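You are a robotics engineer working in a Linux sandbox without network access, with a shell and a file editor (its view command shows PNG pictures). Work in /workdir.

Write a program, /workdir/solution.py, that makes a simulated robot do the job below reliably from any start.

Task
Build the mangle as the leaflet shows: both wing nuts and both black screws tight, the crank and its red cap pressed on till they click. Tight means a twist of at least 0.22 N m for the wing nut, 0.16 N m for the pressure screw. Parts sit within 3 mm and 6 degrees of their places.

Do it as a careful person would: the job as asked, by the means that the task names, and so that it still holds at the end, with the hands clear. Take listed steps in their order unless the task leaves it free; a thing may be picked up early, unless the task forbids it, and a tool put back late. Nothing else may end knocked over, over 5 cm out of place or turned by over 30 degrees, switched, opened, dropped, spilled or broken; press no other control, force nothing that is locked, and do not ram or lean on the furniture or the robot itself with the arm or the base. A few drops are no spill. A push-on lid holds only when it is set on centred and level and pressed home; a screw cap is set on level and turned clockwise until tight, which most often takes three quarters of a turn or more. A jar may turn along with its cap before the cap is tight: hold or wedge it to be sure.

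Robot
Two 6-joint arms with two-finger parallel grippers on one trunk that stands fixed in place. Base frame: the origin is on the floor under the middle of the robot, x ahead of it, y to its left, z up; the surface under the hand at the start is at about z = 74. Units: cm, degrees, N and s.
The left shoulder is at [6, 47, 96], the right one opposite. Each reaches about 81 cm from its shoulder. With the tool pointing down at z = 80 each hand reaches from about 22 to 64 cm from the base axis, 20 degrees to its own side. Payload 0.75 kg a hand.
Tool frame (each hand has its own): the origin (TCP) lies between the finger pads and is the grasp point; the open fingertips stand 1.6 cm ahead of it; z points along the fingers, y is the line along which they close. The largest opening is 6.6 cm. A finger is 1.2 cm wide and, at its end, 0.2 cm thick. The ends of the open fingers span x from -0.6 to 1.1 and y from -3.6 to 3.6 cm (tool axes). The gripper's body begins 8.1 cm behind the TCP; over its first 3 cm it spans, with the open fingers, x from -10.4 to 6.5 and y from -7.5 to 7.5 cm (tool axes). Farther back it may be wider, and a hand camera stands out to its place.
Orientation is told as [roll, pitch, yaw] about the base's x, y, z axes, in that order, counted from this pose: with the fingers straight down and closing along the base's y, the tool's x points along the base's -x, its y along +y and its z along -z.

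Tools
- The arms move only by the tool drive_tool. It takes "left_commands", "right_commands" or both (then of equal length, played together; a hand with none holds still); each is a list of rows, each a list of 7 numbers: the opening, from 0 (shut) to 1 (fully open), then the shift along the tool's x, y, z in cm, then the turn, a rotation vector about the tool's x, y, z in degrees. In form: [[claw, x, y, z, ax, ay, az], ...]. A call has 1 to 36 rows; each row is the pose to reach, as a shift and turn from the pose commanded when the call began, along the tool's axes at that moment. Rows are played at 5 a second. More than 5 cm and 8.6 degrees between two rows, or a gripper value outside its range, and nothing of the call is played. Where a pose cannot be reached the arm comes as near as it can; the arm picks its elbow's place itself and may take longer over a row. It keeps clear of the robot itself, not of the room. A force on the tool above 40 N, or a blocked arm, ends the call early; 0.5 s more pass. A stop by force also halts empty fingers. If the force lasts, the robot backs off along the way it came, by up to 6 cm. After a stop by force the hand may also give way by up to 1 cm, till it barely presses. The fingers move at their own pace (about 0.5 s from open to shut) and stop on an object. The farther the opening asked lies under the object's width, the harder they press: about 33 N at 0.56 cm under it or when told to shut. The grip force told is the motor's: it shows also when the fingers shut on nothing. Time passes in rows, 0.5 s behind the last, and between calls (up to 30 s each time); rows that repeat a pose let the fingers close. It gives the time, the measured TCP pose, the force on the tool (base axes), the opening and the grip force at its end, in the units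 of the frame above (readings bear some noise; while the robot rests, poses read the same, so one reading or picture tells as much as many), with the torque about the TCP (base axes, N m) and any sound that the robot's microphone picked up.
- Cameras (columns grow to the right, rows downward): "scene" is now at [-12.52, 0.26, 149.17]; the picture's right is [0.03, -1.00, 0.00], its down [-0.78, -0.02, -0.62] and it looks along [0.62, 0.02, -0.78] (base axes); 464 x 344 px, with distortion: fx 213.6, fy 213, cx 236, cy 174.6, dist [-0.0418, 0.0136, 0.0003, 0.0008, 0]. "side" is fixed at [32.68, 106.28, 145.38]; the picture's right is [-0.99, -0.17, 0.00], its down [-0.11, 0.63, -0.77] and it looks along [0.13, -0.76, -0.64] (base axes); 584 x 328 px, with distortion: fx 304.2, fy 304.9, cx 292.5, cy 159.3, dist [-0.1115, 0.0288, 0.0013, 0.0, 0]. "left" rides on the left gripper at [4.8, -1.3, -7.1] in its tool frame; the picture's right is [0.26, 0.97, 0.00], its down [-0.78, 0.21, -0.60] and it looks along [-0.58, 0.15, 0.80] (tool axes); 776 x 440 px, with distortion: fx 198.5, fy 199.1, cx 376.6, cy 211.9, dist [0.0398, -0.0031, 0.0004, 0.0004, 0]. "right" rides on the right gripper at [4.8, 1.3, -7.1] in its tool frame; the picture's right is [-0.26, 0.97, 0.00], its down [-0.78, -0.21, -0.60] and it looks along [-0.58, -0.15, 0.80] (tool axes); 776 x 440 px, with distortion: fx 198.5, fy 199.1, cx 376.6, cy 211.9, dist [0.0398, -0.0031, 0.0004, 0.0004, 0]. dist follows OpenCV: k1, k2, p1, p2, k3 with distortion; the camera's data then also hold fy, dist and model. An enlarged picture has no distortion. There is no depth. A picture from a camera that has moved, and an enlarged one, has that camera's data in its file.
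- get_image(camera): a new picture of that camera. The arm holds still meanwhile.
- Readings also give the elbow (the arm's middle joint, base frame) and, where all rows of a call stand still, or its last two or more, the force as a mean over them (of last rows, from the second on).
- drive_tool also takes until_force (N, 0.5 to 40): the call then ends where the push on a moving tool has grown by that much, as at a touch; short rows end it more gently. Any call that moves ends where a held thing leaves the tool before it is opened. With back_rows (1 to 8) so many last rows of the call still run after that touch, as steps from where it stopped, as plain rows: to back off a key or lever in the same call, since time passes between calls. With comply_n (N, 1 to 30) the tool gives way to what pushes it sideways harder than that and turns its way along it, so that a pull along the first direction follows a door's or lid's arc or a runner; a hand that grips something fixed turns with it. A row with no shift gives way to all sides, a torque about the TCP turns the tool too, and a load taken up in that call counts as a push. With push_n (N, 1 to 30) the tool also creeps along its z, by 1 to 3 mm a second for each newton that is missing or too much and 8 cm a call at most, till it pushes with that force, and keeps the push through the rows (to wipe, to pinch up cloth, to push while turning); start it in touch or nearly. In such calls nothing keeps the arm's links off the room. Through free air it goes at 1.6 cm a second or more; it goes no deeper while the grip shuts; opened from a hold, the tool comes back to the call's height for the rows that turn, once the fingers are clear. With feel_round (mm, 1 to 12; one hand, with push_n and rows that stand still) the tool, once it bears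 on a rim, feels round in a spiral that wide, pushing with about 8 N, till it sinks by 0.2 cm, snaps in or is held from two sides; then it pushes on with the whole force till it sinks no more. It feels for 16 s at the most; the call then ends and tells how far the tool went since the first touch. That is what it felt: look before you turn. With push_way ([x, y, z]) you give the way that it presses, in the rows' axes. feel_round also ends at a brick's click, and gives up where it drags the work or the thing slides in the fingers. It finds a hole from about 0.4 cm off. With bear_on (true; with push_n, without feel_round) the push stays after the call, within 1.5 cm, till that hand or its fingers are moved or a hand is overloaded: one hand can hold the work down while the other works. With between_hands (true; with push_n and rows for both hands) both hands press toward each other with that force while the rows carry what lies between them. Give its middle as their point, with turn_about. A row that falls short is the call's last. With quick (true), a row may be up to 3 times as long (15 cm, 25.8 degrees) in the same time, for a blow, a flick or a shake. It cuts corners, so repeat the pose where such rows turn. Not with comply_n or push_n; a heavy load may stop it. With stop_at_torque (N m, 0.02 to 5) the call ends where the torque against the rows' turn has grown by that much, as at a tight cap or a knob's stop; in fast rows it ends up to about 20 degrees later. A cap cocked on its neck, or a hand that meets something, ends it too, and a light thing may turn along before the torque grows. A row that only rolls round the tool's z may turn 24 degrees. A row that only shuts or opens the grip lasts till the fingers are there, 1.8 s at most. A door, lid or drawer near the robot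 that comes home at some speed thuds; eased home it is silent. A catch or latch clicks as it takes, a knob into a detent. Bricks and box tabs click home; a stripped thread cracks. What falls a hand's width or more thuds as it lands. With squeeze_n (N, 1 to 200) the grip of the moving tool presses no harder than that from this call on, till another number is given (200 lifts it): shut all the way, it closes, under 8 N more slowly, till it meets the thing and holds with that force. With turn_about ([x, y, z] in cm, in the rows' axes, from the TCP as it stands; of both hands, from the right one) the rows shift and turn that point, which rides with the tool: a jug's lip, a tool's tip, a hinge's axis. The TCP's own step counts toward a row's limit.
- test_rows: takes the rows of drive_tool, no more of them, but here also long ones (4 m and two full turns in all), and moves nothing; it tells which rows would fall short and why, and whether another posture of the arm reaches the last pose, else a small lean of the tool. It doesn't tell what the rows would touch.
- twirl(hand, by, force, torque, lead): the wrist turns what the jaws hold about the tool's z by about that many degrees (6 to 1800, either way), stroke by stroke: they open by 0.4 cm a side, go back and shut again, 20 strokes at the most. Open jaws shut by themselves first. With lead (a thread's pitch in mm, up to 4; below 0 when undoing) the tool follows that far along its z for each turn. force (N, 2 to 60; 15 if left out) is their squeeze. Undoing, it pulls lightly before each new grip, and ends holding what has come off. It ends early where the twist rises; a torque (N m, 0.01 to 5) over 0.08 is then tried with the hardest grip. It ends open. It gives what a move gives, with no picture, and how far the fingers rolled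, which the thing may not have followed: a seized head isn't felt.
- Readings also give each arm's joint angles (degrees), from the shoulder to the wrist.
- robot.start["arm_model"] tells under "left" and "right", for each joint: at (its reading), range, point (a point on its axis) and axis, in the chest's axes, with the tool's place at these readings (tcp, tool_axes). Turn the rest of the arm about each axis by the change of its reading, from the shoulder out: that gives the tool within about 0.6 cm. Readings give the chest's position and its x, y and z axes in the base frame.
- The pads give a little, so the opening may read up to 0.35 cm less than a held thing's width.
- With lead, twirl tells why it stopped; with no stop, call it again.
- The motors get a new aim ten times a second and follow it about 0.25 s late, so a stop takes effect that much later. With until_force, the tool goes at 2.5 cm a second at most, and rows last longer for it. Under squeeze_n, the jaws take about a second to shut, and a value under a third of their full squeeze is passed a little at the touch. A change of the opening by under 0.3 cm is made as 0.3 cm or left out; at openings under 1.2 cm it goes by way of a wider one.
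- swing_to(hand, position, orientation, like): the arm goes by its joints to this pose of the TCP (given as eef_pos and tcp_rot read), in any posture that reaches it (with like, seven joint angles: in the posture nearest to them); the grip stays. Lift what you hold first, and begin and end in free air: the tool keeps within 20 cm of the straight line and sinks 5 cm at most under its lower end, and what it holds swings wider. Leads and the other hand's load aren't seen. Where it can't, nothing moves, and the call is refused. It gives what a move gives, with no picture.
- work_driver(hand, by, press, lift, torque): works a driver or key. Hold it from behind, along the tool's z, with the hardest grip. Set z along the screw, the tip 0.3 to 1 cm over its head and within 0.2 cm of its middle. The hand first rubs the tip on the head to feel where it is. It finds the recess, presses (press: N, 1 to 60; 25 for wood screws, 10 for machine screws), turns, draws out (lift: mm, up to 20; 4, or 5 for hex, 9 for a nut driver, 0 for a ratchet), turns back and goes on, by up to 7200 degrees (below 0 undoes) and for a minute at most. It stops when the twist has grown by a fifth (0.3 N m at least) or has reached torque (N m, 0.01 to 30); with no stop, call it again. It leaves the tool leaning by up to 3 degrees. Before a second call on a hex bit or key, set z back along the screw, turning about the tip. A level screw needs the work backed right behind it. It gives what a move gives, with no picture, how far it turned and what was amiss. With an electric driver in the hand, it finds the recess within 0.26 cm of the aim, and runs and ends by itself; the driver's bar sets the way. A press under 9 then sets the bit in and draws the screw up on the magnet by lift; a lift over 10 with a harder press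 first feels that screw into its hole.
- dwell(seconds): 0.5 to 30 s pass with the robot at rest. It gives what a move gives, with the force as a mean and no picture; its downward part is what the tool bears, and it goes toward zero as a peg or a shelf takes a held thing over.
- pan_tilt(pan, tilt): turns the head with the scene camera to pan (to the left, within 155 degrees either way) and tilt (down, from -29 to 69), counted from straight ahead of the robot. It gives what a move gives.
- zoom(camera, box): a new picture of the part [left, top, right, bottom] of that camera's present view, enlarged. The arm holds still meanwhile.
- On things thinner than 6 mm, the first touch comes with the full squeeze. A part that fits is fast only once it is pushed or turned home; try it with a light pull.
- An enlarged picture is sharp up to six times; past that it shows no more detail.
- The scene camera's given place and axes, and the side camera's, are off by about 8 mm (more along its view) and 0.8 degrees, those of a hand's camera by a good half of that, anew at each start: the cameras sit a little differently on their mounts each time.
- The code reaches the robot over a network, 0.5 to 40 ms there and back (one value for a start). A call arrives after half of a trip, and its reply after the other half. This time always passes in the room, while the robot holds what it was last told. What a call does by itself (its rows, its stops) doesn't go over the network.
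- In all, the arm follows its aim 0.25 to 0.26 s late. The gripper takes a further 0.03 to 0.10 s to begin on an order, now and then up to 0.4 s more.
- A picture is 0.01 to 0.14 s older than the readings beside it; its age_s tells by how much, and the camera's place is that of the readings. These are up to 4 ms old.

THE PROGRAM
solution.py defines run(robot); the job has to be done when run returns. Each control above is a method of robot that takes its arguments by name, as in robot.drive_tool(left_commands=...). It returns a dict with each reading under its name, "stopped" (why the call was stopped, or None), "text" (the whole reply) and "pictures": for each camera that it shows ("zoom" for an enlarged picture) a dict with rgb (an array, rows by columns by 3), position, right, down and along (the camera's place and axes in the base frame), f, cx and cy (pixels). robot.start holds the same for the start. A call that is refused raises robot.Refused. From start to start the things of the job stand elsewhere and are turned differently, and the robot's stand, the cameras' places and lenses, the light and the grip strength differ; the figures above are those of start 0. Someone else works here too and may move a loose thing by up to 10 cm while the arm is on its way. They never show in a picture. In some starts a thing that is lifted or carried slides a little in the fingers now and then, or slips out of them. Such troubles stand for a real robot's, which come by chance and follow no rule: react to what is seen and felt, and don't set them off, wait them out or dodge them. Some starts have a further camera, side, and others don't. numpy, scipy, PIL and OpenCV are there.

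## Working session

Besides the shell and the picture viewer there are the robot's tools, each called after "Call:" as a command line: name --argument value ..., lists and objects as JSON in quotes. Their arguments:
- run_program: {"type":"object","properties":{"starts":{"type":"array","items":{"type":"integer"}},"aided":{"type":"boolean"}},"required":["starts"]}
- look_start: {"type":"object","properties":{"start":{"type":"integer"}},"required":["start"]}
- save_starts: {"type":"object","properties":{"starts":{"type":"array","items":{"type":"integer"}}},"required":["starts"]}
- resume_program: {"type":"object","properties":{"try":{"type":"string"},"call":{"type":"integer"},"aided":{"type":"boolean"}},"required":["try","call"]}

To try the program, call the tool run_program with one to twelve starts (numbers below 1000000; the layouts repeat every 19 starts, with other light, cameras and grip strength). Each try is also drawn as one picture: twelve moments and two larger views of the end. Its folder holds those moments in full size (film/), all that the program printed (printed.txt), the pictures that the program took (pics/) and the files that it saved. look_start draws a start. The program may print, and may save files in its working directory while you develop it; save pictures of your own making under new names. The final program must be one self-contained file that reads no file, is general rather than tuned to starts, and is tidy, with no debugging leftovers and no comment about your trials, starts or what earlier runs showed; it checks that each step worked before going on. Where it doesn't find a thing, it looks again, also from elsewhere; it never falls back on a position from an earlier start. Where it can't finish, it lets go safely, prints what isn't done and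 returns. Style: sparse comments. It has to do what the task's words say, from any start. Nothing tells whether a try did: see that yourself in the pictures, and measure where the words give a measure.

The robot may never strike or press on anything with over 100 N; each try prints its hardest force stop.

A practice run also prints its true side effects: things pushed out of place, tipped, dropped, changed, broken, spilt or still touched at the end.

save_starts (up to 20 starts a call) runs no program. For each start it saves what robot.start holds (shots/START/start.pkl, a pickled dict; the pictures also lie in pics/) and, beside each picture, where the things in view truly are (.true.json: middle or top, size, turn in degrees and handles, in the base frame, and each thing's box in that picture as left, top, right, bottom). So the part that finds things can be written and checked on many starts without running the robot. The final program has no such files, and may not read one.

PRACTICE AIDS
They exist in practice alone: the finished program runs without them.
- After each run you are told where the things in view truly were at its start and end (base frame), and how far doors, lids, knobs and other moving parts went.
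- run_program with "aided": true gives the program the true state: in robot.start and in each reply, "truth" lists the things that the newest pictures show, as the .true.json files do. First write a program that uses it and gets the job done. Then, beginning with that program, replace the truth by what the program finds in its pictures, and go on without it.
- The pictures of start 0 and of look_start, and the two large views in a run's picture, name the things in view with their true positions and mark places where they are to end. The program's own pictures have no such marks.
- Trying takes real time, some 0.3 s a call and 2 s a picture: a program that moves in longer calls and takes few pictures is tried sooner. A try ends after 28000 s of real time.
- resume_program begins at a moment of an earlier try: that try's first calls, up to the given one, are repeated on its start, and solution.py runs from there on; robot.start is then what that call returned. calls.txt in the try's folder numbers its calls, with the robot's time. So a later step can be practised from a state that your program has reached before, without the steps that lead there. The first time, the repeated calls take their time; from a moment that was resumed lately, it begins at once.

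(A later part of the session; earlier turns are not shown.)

```bash
cd /workdir; ls pics | head -80
```

```text
a.png
b.png
l1.png
l2.png
l3.png
lay.png
mos.png
mos_s.png
```

```bash
cd /workdir/dev; grep -h -E "^heard|keys=.*heard" ../runs/*/texts.txt | cut -c1-60; grep -l heard ../runs/*/texts.txt; awk '/^#91[014] /,/^head pan/' ../runs/046*/texts.txt | grep -v left_ | head -60
```

```text
#914 drive_tool {} keys=['stopped', 'text', 'time', "right j
heard: snap
#911 drive_tool {} keys=['stopped', 'text', 'time', "right j
heard: snap
../runs/045_start0/texts.txt
../runs/046_start0/texts.txt
#910 drive_tool {} keys=['stopped', 'text', 'time', "right joints allow a turn about the tool's z of", 'chest position', 'chest axes', 'head pan, tilt', 'truth', 'pictures']
time: 1293.6
right_eef_pos: [38.58, 6.55, 81.55]
right_tcp_rot: [6.4, -61.7, 82.3]
right_ft_force: [0.0, -12.3, 1.5]
right_mean force: [-0.31, -11.46, 0.13]
right_moment: [-0.18, 0.03, -0.01]
right_opening: 2.32
right_finger_force: 32.7
right_joint angles: [47.9, 48.6, 0.0, 84.3, 100.0, 36.6, -121.7]
right_elbow: [23.68, -27.41, 111.4]
right joints allow a turn about the tool's z of: [290.0, -50.0]
chest position: [0.01, -0.02, 96.0]
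chest axes: [[1.0, 0.0, -0.0001], [0.0, 1.0, 0.0002], [0.0001, -0.0002, 1.0]]
head pan, tilt: [13.9, 51.9]
#911 drive_tool {} keys=['stopped', 'text', 'time', "right joints allow a turn about the tool's z of", 'chest position', 'chest axes', 'head pan, tilt', 'heard', 'truth', 'pictures']
time: 1295.1
right_eef_pos: [38.63, 6.67, 81.56]
right_tcp_rot: [6.5, -61.7, 82.4]
right_ft_force: [-0.7, -17.2, 0.2]
right_mean force: [-0.63, -16.0, -0.15]
right_moment: [-0.14, 0.03, -0.04]
right_opening: 2.32
right_finger_force: 33.1
right_joint angles: [47.9, 48.8, 0.0, 83.8, 99.5, 36.6, -121.2]
right_elbow: [23.8, -27.31, 111.29]
right joints allow a turn about the tool's z of: [290.0, -50.0]
chest position: [0.01, -0.03, 96.0]
chest axes: [[1.0, 0.0, 0.0], [0.0, 1.0, 0.0003], [0.0, -0.0003, 1.0]]
head pan, tilt: [13.9, 51.9]
#914 drive_tool {} keys=['stopped', 'text', 'time', "right joints allow a turn about the tool's z of", 'chest position', 'chest axes', 'head pan, tilt', 'truth', 'pictures']
time: 1299.7
right_eef_pos: [38.63, 7.05, 81.59]
right_tcp_rot: [6.9, -61.9, 82.1]
right_ft_force: [-0.3, -22.3, 0.2]
right_mean force: [-0.17, -22.55, -0.23]
right_moment: [-0.15, -0.02, 0.03]
right_opening: 2.32
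right_finger_force: 32.5
right_joint angles: [48.2, 49.2, 0.0, 82.9, 99.2, 36.5, -120.4]
right_elbow: [23.71, -27.21, 111.1]
right joints allow a turn about the tool's z of: [290.0, -50.0]
chest position: [0.02, -0.04, 96.0]
chest axes: [[1.0, 0.0, -0.0001], [0.0, 1.0, 0.0005], [0.0001, -0.0005, 1.0]]
head pan, tilt: [13.9, 51.9]
```

View /workdir/pics/l3.png

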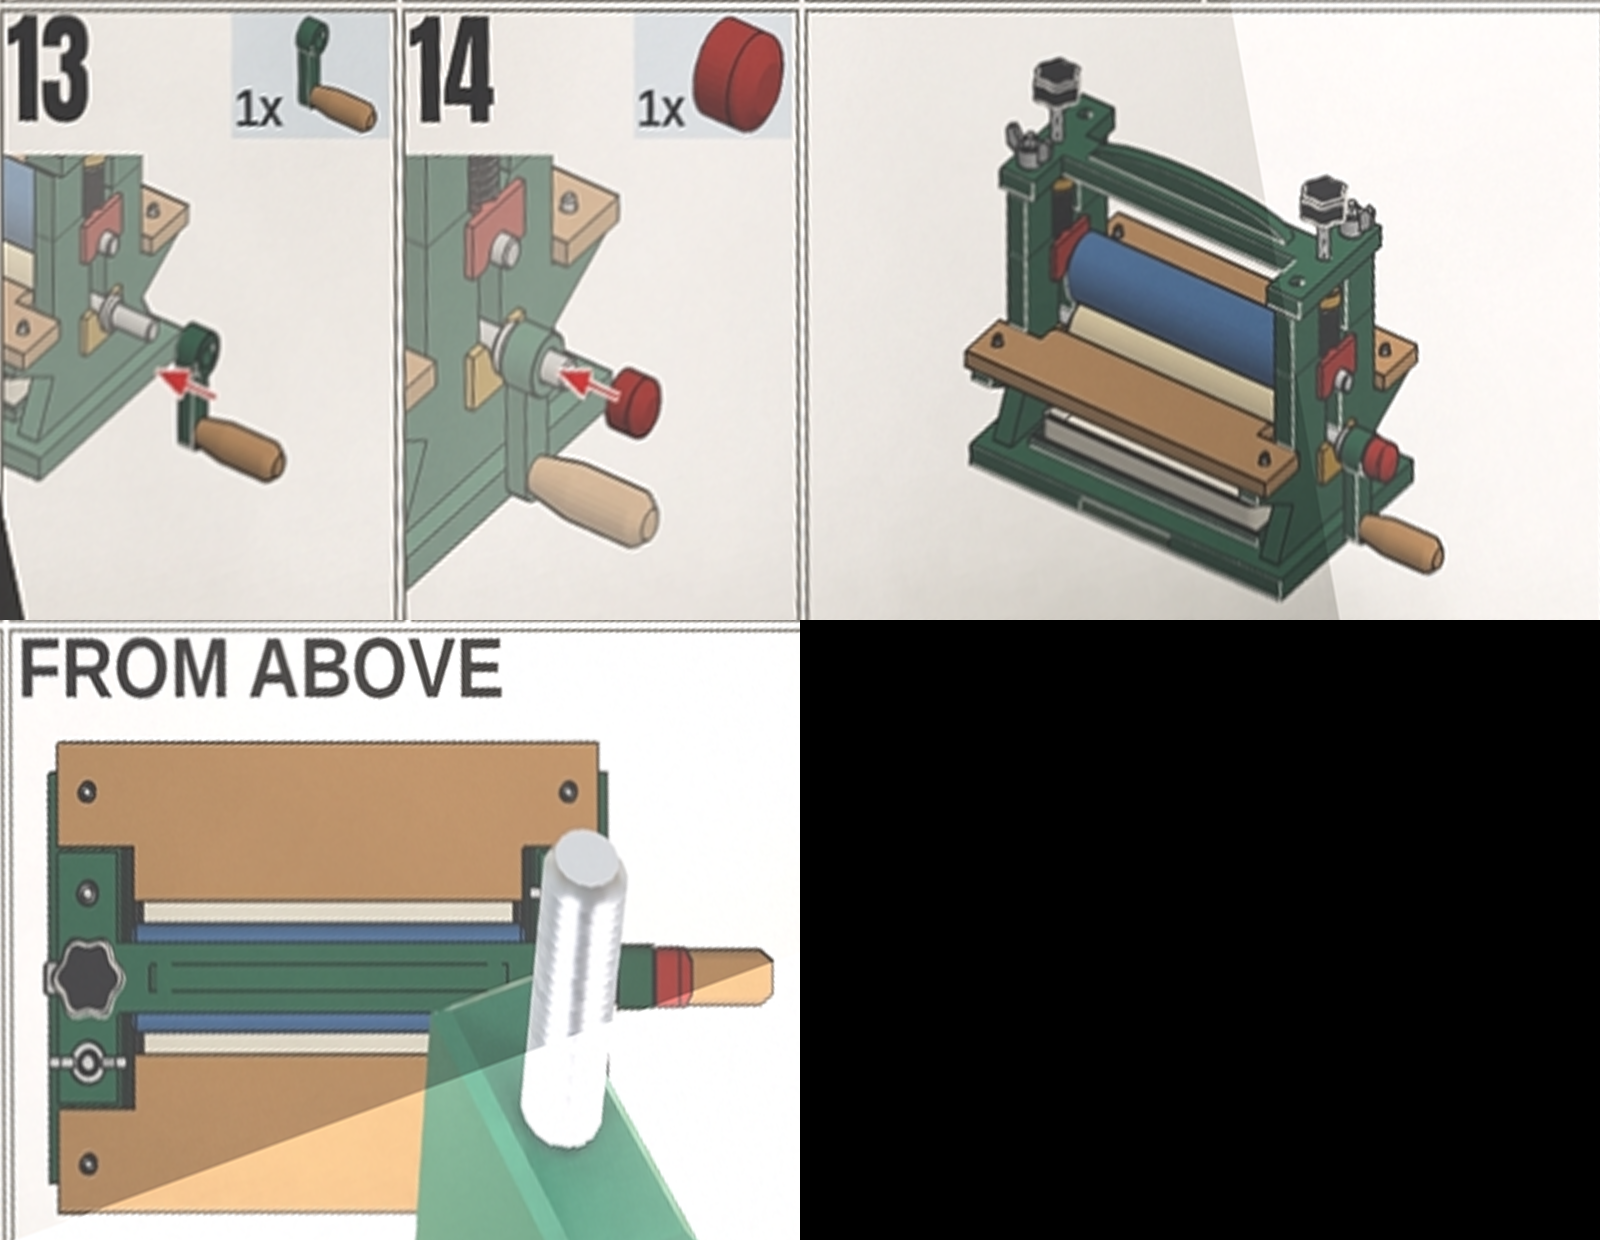

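```bash
cd /workdir/dev; cat world.py
```

```text
from shapes import *

# ---------------------------------------------------------------- what is where

DECK = np.array([(17.6, y, z) for y in range(-68, 69) for z in (78, 81, 83.8)]
                + [(6 + r * math.cos(a), k * 47 + r * math.sin(a), z) for k in (1, -1) for a in np.arange(-1.6, 1.7, 0.1)
                   for r, z in ((14.5, 78), (13, 83.8), (11, 87), (8, 91), (7, 95))])
SLOP = np.diag([0.05, 0.05, 0.05, 0.1, 0.1, 0.1]) ** 2
LARGE = [['frame'], ['top bar'], ['blue roller'], ['pan'], ['drive roller']]
SMALL = [['board'], ['block'], ['crank'], ['red bearing'], ['cap'], ['brass bearing'], ['button'], ['spring', 'wing nut']]


class Trouble(Exception):
    pass


class Lost(Exception):
    """A thing has left the hand, or is not where it was."""


class Bump(Exception):
    """An arm has been stopped on its way."""


class Mark:
    """A place on the table where a thing has lain still."""

    def __init__(self, T):
        self.T = T


class Thing:
    """A thing lies at a mark, sits at a place in another thing, or is in a hand."""

    def __init__(self, name, T):
        self.name, self.kind = name, KINDS[name]
        self.shape, self.merged = self.kind.shape, []
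        self.lay(T)

    def lay(self, T):
        self.mark, self.host, self.seat = Mark(T), None, None

    def attach(self, host, seat):
        self.mark, self.host, self.seat = None, host, seat

    @property
    def T(self):
        return self.mark.T if self.host is None else self.host.T @ self.seat

    def within(self, other):
        return self is other or isinstance(self.host, Thing) and self.host.within(other)

    def carried_by(self, arm):
        return self.host is arm is not None or isinstance(self.host, Thing) and self.host.carried_by(arm)


class Head:
    """The scene camera, with the error of its mount."""
    sigmas = np.array([0.8, 0.8, 1.2, 0.8, 0.8, 0.8])

    def __init__(self):
        self.errors, self.doubt = np.zeros(6), np.diag(self.sigmas ** 2)

    def forward(self, told):
        return told @ twist(self.errors)

    def rates(self, told):
        return np.eye(6)


class Sight:
    """A picture, the rig that bore the camera, and the camera's pose on that rig."""

    def __init__(self, view, rig, q, lens, screens=()):
        self.view, self.rig, self.q, self.lens, self.screens = view, rig, q, lens, list(screens)

    @property
    def camera(self):
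        return self.rig.forward(self.q) @ self.lens


def levelled(T, like):
    """A pose put at the height and the tilt of another."""
    return pose((*T[:2, 3], like[2, 3]), swivel(T[:3, :3] @ like[2, :3], EZ) @ T[:3, :3])


def grounded(T, eye, like):
    """A pose moved along the line of sight to the height of another, and levelled."""
    return levelled(pose(eye + (T[:3, 3] - eye) * (like[2, 3] - eye[2]) / (T[2, 3] - eye[2]), T[:3, :3]), like)


def stitch(whole, tiles, scale=8.0, low=(16, -58), high=(94, 104)):
    """Joins pictures taken from one point into one that looks straight down."""
    eye = whole.told[:3, 3]
    w, h = round((high[1] - low[1]) * scale), round((high[0] - low[0]) * scale)
    v, u = np.mgrid[:h, :w].reshape(2, -1)
    points = np.c_[high[0] - v / scale, high[1] - u / scale, np.full(w * h, TABLE)]
    total, weights, base = np.zeros((h, w, 3), np.float32), np.full((h, w, 1), 1e-9, np.float32), None
    for view in [whole] + tiles:
        uv = view.project(apply(inv(view.told), points)).reshape(h, w, 2).astype(np.float32)
        image = cv2.remap(view.rgb, uv, None, cv2.INTER_CUBIC).astype(np.float32)
        edge = np.minimum(uv, np.float32((view.w - 1, view.h - 1)) - uv).min(2)
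        weight = ramp(edge, 2, 30)[..., None] ** 2
        if base is None:
            base, weight = image, weight * 1e-3
        else:
            fair = (edge > 8) & (base.min(2) > 70) & (np.maximum(base, image).max(2) < 240)
            if fair.sum() > 500:
                image *= np.median(base[fair] / (image[fair] + 0.5), axis=0)
        total += weight * image
        weights += weight
    return dict(rgb=np.clip(total / weights, 0, 255).astype(np.uint8), f=scale * (eye[2] - TABLE), position=eye,
                cx=(high[1] - eye[1]) * scale + 0.5, cy=(high[0] - eye[0]) * scale + 0.5, right=-EY, down=-EX, along=-EZ)


def table_tint(view, camera):
    """The table's colour in a picture, or None if little of the table is in it."""
    uv = np.mgrid[0:view.w:4, 0:view.h:4].reshape(2, -1).T
    d = view.rays(uv) @ camera[:3, :3].T
    p = camera[:3, 3] + d * ((TABLE - camera[2, 3]) / d[:, 2:])
    uv = uv[(d[:, 2] < 0) & (p[:, 0] > 27) & (p[:, 0] < 62) & (p[:, 1] > -30) & (p[:, 1] < 70)]
    chroma, light = view.chroma[uv[:, 1], uv[:, 0]], view.light[uv[:, 1], uv[:, 0]]
    return np.median(chroma[light > np.median(light)], axis=0) if len(uv) > 300 else None


class World:
    def __init__(self):
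        self.things, self.sightings = [], []
        self.head = Head()
        self.top, self.hidden, self.backdrop = None, np.array([[0, 0, 99.0]]), np.zeros((0, 3))

    def all(self, name):
        return [t for t in self.things if t.name == name]

    @property
    def frame(self):
        return self.all('frame')[0]

    def parts_of(self, thing):
        return [t for t in self.things if t.within(thing)]

    def screens(self, sight, skip=()):
        """All that may stand between a camera and a thing, in the camera's frame."""
        back = inv(sight.camera)
        return sight.screens + [(t.shape, back @ t.T) for t in self.things if t not in skip]

    def outline_table(self, sight):
        """The table's edges are the first long straight lines outward from its middle."""
        view = sight.view
        edges = np.minimum(tinted_norm(cv2.morphologyEx(view.smooth, cv2.MORPH_GRADIENT, np.ones((5, 5)))), 30)

        def lines(out, distances, along, slope):
            out, side = rot((0, 0, slope)) @ out, rot((0, 0, slope + 90)) @ out
            p = distances[:, None, None] * out + along[:, None] * side + TABLE * EZ
            uv = view.project(apply(inv(sight.camera), p.reshape(-1, 3))).reshape(len(distances), -1, 2)
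            return np.percentile(cv2.remap(edges, uv.astype(np.float32), None, cv2.INTER_LINEAR, borderValue=30), 15, axis=1)

        sides = ((-EX, np.arange(-33, -17, 0.2), np.arange(-65, 30.0)), (EY, np.arange(62, 106, 0.2), np.arange(-68, -30.0)),
                 (-EY, np.arange(25, 60, 0.2), np.arange(30, 68.0)))
        slope = max(np.arange(-4, 4.1, 0.25), key=lambda slope: lines(*sides[0], slope).sum())
        self.top = np.array([(1, 0, -84)] + [(*(rot((0, 0, slope)) @ out)[:2], -distances[found.argmax() if found.any() else -1] - 0.2)
                                            for out, distances, along in sides
                                            for found in [lines(out, distances, along, slope) > 9]])

    def cloud(self, skip=(), arm=None):
        """Points on all things, but for some and for what an arm carries."""
        return np.vstack([apply(t.T, t.kind.cloud) for t in self.things if t not in skip and not t.carried_by(arm)]
                         + [self.backdrop, DECK])

    def inland(self, points):
        """How far points lie inside the table's edge, and outside the stretch that the leaflet hides."""
        points = np.atleast_2d(points)[:, :2]
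        inside, outside = ((points @ planes[:, :2].T + planes[:, 2]).max(1) for planes in (self.top, self.hidden))
        return np.minimum(-inside, outside)

    def outline_leaflet(self, sight):
        """What stands pale and unknown behind the frame is the leaflet."""
        plan = Plan(sight.view, sight.camera, (52, 22), np.array([40, 82]), TABLE, 2, self.screens(sight))
        pale = (plan.like('table') < 0.5) & (plan.like('cream') + plan.like('white') > 0.7)
        points = np.argwhere(cv2.morphologyEx(pale.astype(np.uint8), cv2.MORPH_OPEN, np.ones((3, 3))))[:, ::-1]
        points = points / plan.scale + plan.corner
        local = apply(inv(self.frame.T), np.c_[points, np.zeros(len(points))])
        points = points[(local[:, 1] > 9) & (np.abs(points[:, 1] - self.frame.T[1, 3] * points[:, 0] / self.frame.T[0, 3]) < 32)]
        if len(points) > 100:
            hull = ConvexHull(points)
            self.hidden = hull.equations - (0, 0, 1.0)
            columns = np.round(points[:, 1] / 1.5)
            self.backdrop = np.array([(points[columns == c, 0].min() + 0.5, 1.5 * c, TABLE + z)
                                      for c in np.unique(columns) for z in np.arange(0, 32, 1.5)])

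    def leeway(self, sight, X, shift_sigma, yaw_sigma):
        """What is known beforehand of a thing that lies on the table at X in the camera's frame."""
        A = carry(inv(sight.lens @ X))
        J = sight.rig.rates(sight.q)
        up = carry(pose(R=(sight.camera @ X)[:3, :3].T))
        loose = up @ np.diag([shift_sigma, shift_sigma, 0.06, 0.2, 0.2, yaw_sigma]) ** 2 @ up.T
        return np.linalg.inv(A @ (J @ sight.rig.doubt @ J.T + SLOP) @ A.T + loose)

    def polish(self, sight, kind, T, others, spread_cm=0.6):
        """Fits the edges of a thing that lies near T."""
        X = inv(sight.camera) @ T
        prior = self.leeway(sight, X, spread_cm, 6 if kind.period else 0.5)
        reach = int(np.clip(spread_cm * sight.view.f[0] / apply(X, kind.shape.middle)[2], 4, 24))
        return refine(sight.view, kind.shape, X, prior, others, (reach, max(3, reach // 2), 3))

    def track(self, sight, thing, prior, radius):
        """Fits a thing that is thought to be within radius (cm) of where it is believed to be."""
        X, view, others = inv(sight.camera) @ thing.T, sight.view, self.screens(sight, [thing, *thing.merged])
        pixels = radius * view.f[0] / max(np.linalg.norm(apply(X, thing.shape.middle)), 5)
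        starts = [X] + ([T for _, T in slide(view, thing.shape, X, pixels, others, 3)] if pixels > 7 else [])
        reach = int(np.clip(pixels / 2, 6, 20))
        fits = [refine(view, thing.shape, T, prior, others, (reach, reach // 2 + 1, 3), X) for T in starts]
        return max(fits, key=lambda f: f.score * min(f.count, 0.7 * fits[0].count + 1))

    def find(self, sight, kind, middle, half, skip=(), yaws=None, rest=None):
        """The likeliest thing of a kind in a stretch of table: its score and its fit."""
        others, rest = self.screens(sight, skip), kind.rests[0] if rest is None else rest
        shape, half = kind.shape, np.broadcast_to(half, 2).astype(float)
        period = kind.period if abs(rest[2, 2]) > 0.99 else 360
        step = 0 if not period else 30 if kind.size < 2.5 else 15 if kind.size < 6 else 8
        angles = [0] if not period else np.arange(0, period, step) if yaws is None else yaws
        centre = apply(rest, shape.middle)
        plan = Plan(sight.view, sight.camera, middle, half + 1.5 * kind.size + 3, centre[2], 8 if kind.size < 6 else 3, others)
        mass = cv2.GaussianBlur(plan.like(kind.colour) * plan.known, (0, 0), min(0.4 * kind.size, 2) * plan.scale)
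        cells, found = np.ceil(half / 7).astype(int), []
        for cell in np.ndindex(*cells):
            at, reach = middle[:2] + half * ((2 * np.array(cell) + 1) / cells - 1), (half / cells).max()
            a, b = (np.maximum((at + k * reach - plan.corner) * plan.scale, 0).astype(int) for k in (-1, 1))
            if mass[a[1]:b[1] + 1, a[0]:b[0] + 1].max() > 0.1:
                poses = [flat(*at, 0, yaw) @ shift(-centre[0], -centre[1], 0) @ rest for yaw in angles]
                tries = sorted((plan.match(shape, T, reach) for T in poses), key=lambda m: -m[0])
                found += [m for m in tries[:3] if self.inland(m[1][:3, 3])[0] > 0]
        best = (0.0, None)
        for _, T in sorted(found, key=lambda m: -m[0])[:5]:
            poses = [pose(T[:3, 3], rot((0, 0, a * step)) @ T[:3, :3]) for a in ((-0.33, 0, 0.33) if step else (0,))]
            fill, T = max((plan.match(shape, P, 0.3 * kind.size + 0.5) for P in poses), key=lambda m: m[0])
            fit = self.polish(sight, kind, T, others, 0.3 + 0.03 * kind.size)
            fit.fill, fit.rest = fill, rest
            score = math.sqrt(max(fill, 0) * fit.score)
            if score > best[0]:
                best = (score, fit)
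        return best

    def search(self, sight, thing, middle, half):
        """Looks for a thing however it lies, and takes the best match as its place; gives the score."""
        own = self.parts_of(thing) if thing.name != 'frame' else [thing]
        tries = [self.find(sight, thing.kind, middle, half, own, rest=rest) for rest in thing.kind.rests]
        score, fit = max(tries, key=lambda t: t[0] * (1.08 if t is tries[0] else 1))
        if score > 0.3:
            T = grounded(sight.camera @ fit.T, sight.camera[:3, 3], fit.rest)
            thing.lay(T @ turn(0, 0, 180) if thing.name == 'frame' and T[0, 1] < 0 else T)
        return score

    def note(self, sight, thing, fit):
        """Records a sighting of a thing on the table, and betters the calibration with all sightings."""
        X = sight.lens @ fit.T
        A = carry(inv(X))
        ray = np.r_[inv(fit.T)[:3, 3], 0, 0, 0] * (0.002 + 0.015 / thing.kind.size)
        cover = np.linalg.inv(fit.info / 6 + np.eye(6) * 1e-3) + A @ SLOP @ A.T + np.outer(ray, ray)
        self.sightings.append((sight.rig, sight.q, X, A, np.linalg.inv(cover), thing.mark))

    def sighted(self, mark):
        return any(s[5] is mark for s in self.sightings)

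    def calibrate(self, rounds=2):
        rigs, marks = ({id(s[k]): s[k] for s in self.sightings} for k in (0, 5))
        sizes = [len(r.sigmas) for r in rigs.values()] + [3] * len(marks)
        where = {key: np.arange(a, a + n) for key, a, n in zip([*rigs, *marks], np.cumsum([0] + sizes), sizes)}
        for _ in range(rounds):
            H, g = np.eye(sum(sizes)) * 1e-3, np.zeros(sum(sizes))
            for key, rig in rigs.items():
                H[where[key], where[key]] += 1 / rig.sigmas ** 2
                g[where[key]] -= rig.errors / rig.sigmas ** 2
            for rig, q, X, A, W, mark in self.sightings:
                r = untwist(inv(mark.T) @ rig.forward(q) @ X)
                across = carry(pose(R=mark.T[:3, :3].T))[:, [0, 1, 5]]
                J, i = np.c_[A @ rig.rates(q), -across], np.r_[where[id(rig)], where[id(mark)]]
                JW = J.T @ W / math.sqrt(1 + r @ W @ r / 16)
                H[np.ix_(i, i)] += JW @ J
                g[i] -= JW @ r
            doubt = np.linalg.inv(H)
            x = doubt @ g
            for key, rig in rigs.items():
                rig.errors, rig.doubt = rig.errors + x[where[key]], doubt[np.ix_(where[key], where[key])]
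            for key, mark in marks.items():
                dx, dy, yaw = x[where[key]]
                mark.T = pose(mark.T[:3, 3] + (dx, dy, 0), rot((0, 0, yaw)) @ mark.T[:3, :3])

    def take_stock(self, sight, groups=LARGE + SMALL, middle=np.array([48.0, 22.0]), half=(26, 72)):
        """Finds the things that are not yet known."""
        for group in groups:
            while True:
                names = [n for n in group if len(self.all(n)) < KINDS[n].count]
                tries = [(*self.find(sight, KINDS[n], middle, half), n) for n in names if n != 'drive roller']
                for blue in self.all('blue roller') if names == ['drive roller'] else []:
                    yaws = yaw_of(blue.T) + np.array([0, 180])
                    tries = [(*self.find(sight, KINDS[names[0]], apply(blue.T, (0, k * 7.5, 0)), 2, yaws=yaws), names[0])
                             for k in (1, -1)]
                score, fit, name = max(tries, key=lambda t: t[0], default=(0, None, None))
                if score < 0.3:
                    break
                self.add(sight, name, fit)

    def add(self, sight, name, fit):
        T = grounded(sight.camera @ fit.T, sight.camera[:3, 3], fit.rest)
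        if name == 'frame' and T[0, 1] < 0:
            T, fit.T, fit.info = T @ turn(0, 0, 180), fit.T @ turn(0, 0, 180), carry(turn(0, 0, 180)) @ fit.info @ carry(turn(0, 0, 180))
        thing = Thing(name, T)
        self.things.append(thing)
        self.note(sight, thing, fit)
        if name == 'block':
            for k in (1, -1):
                self.things.append(Thing('screw', T))
                self.things[-1].attach(thing, shift(k * SCREW_X, 0, SCREW_REST))
        if name == 'drive roller' and self.all('blue roller'):
            self.things.append(Thing('rack', levelled(pose((T + self.all('blue roller')[0].T)[:3, 3] / 2, T[:3, :3]), shift(0, 0, TABLE))))
        return thing
```

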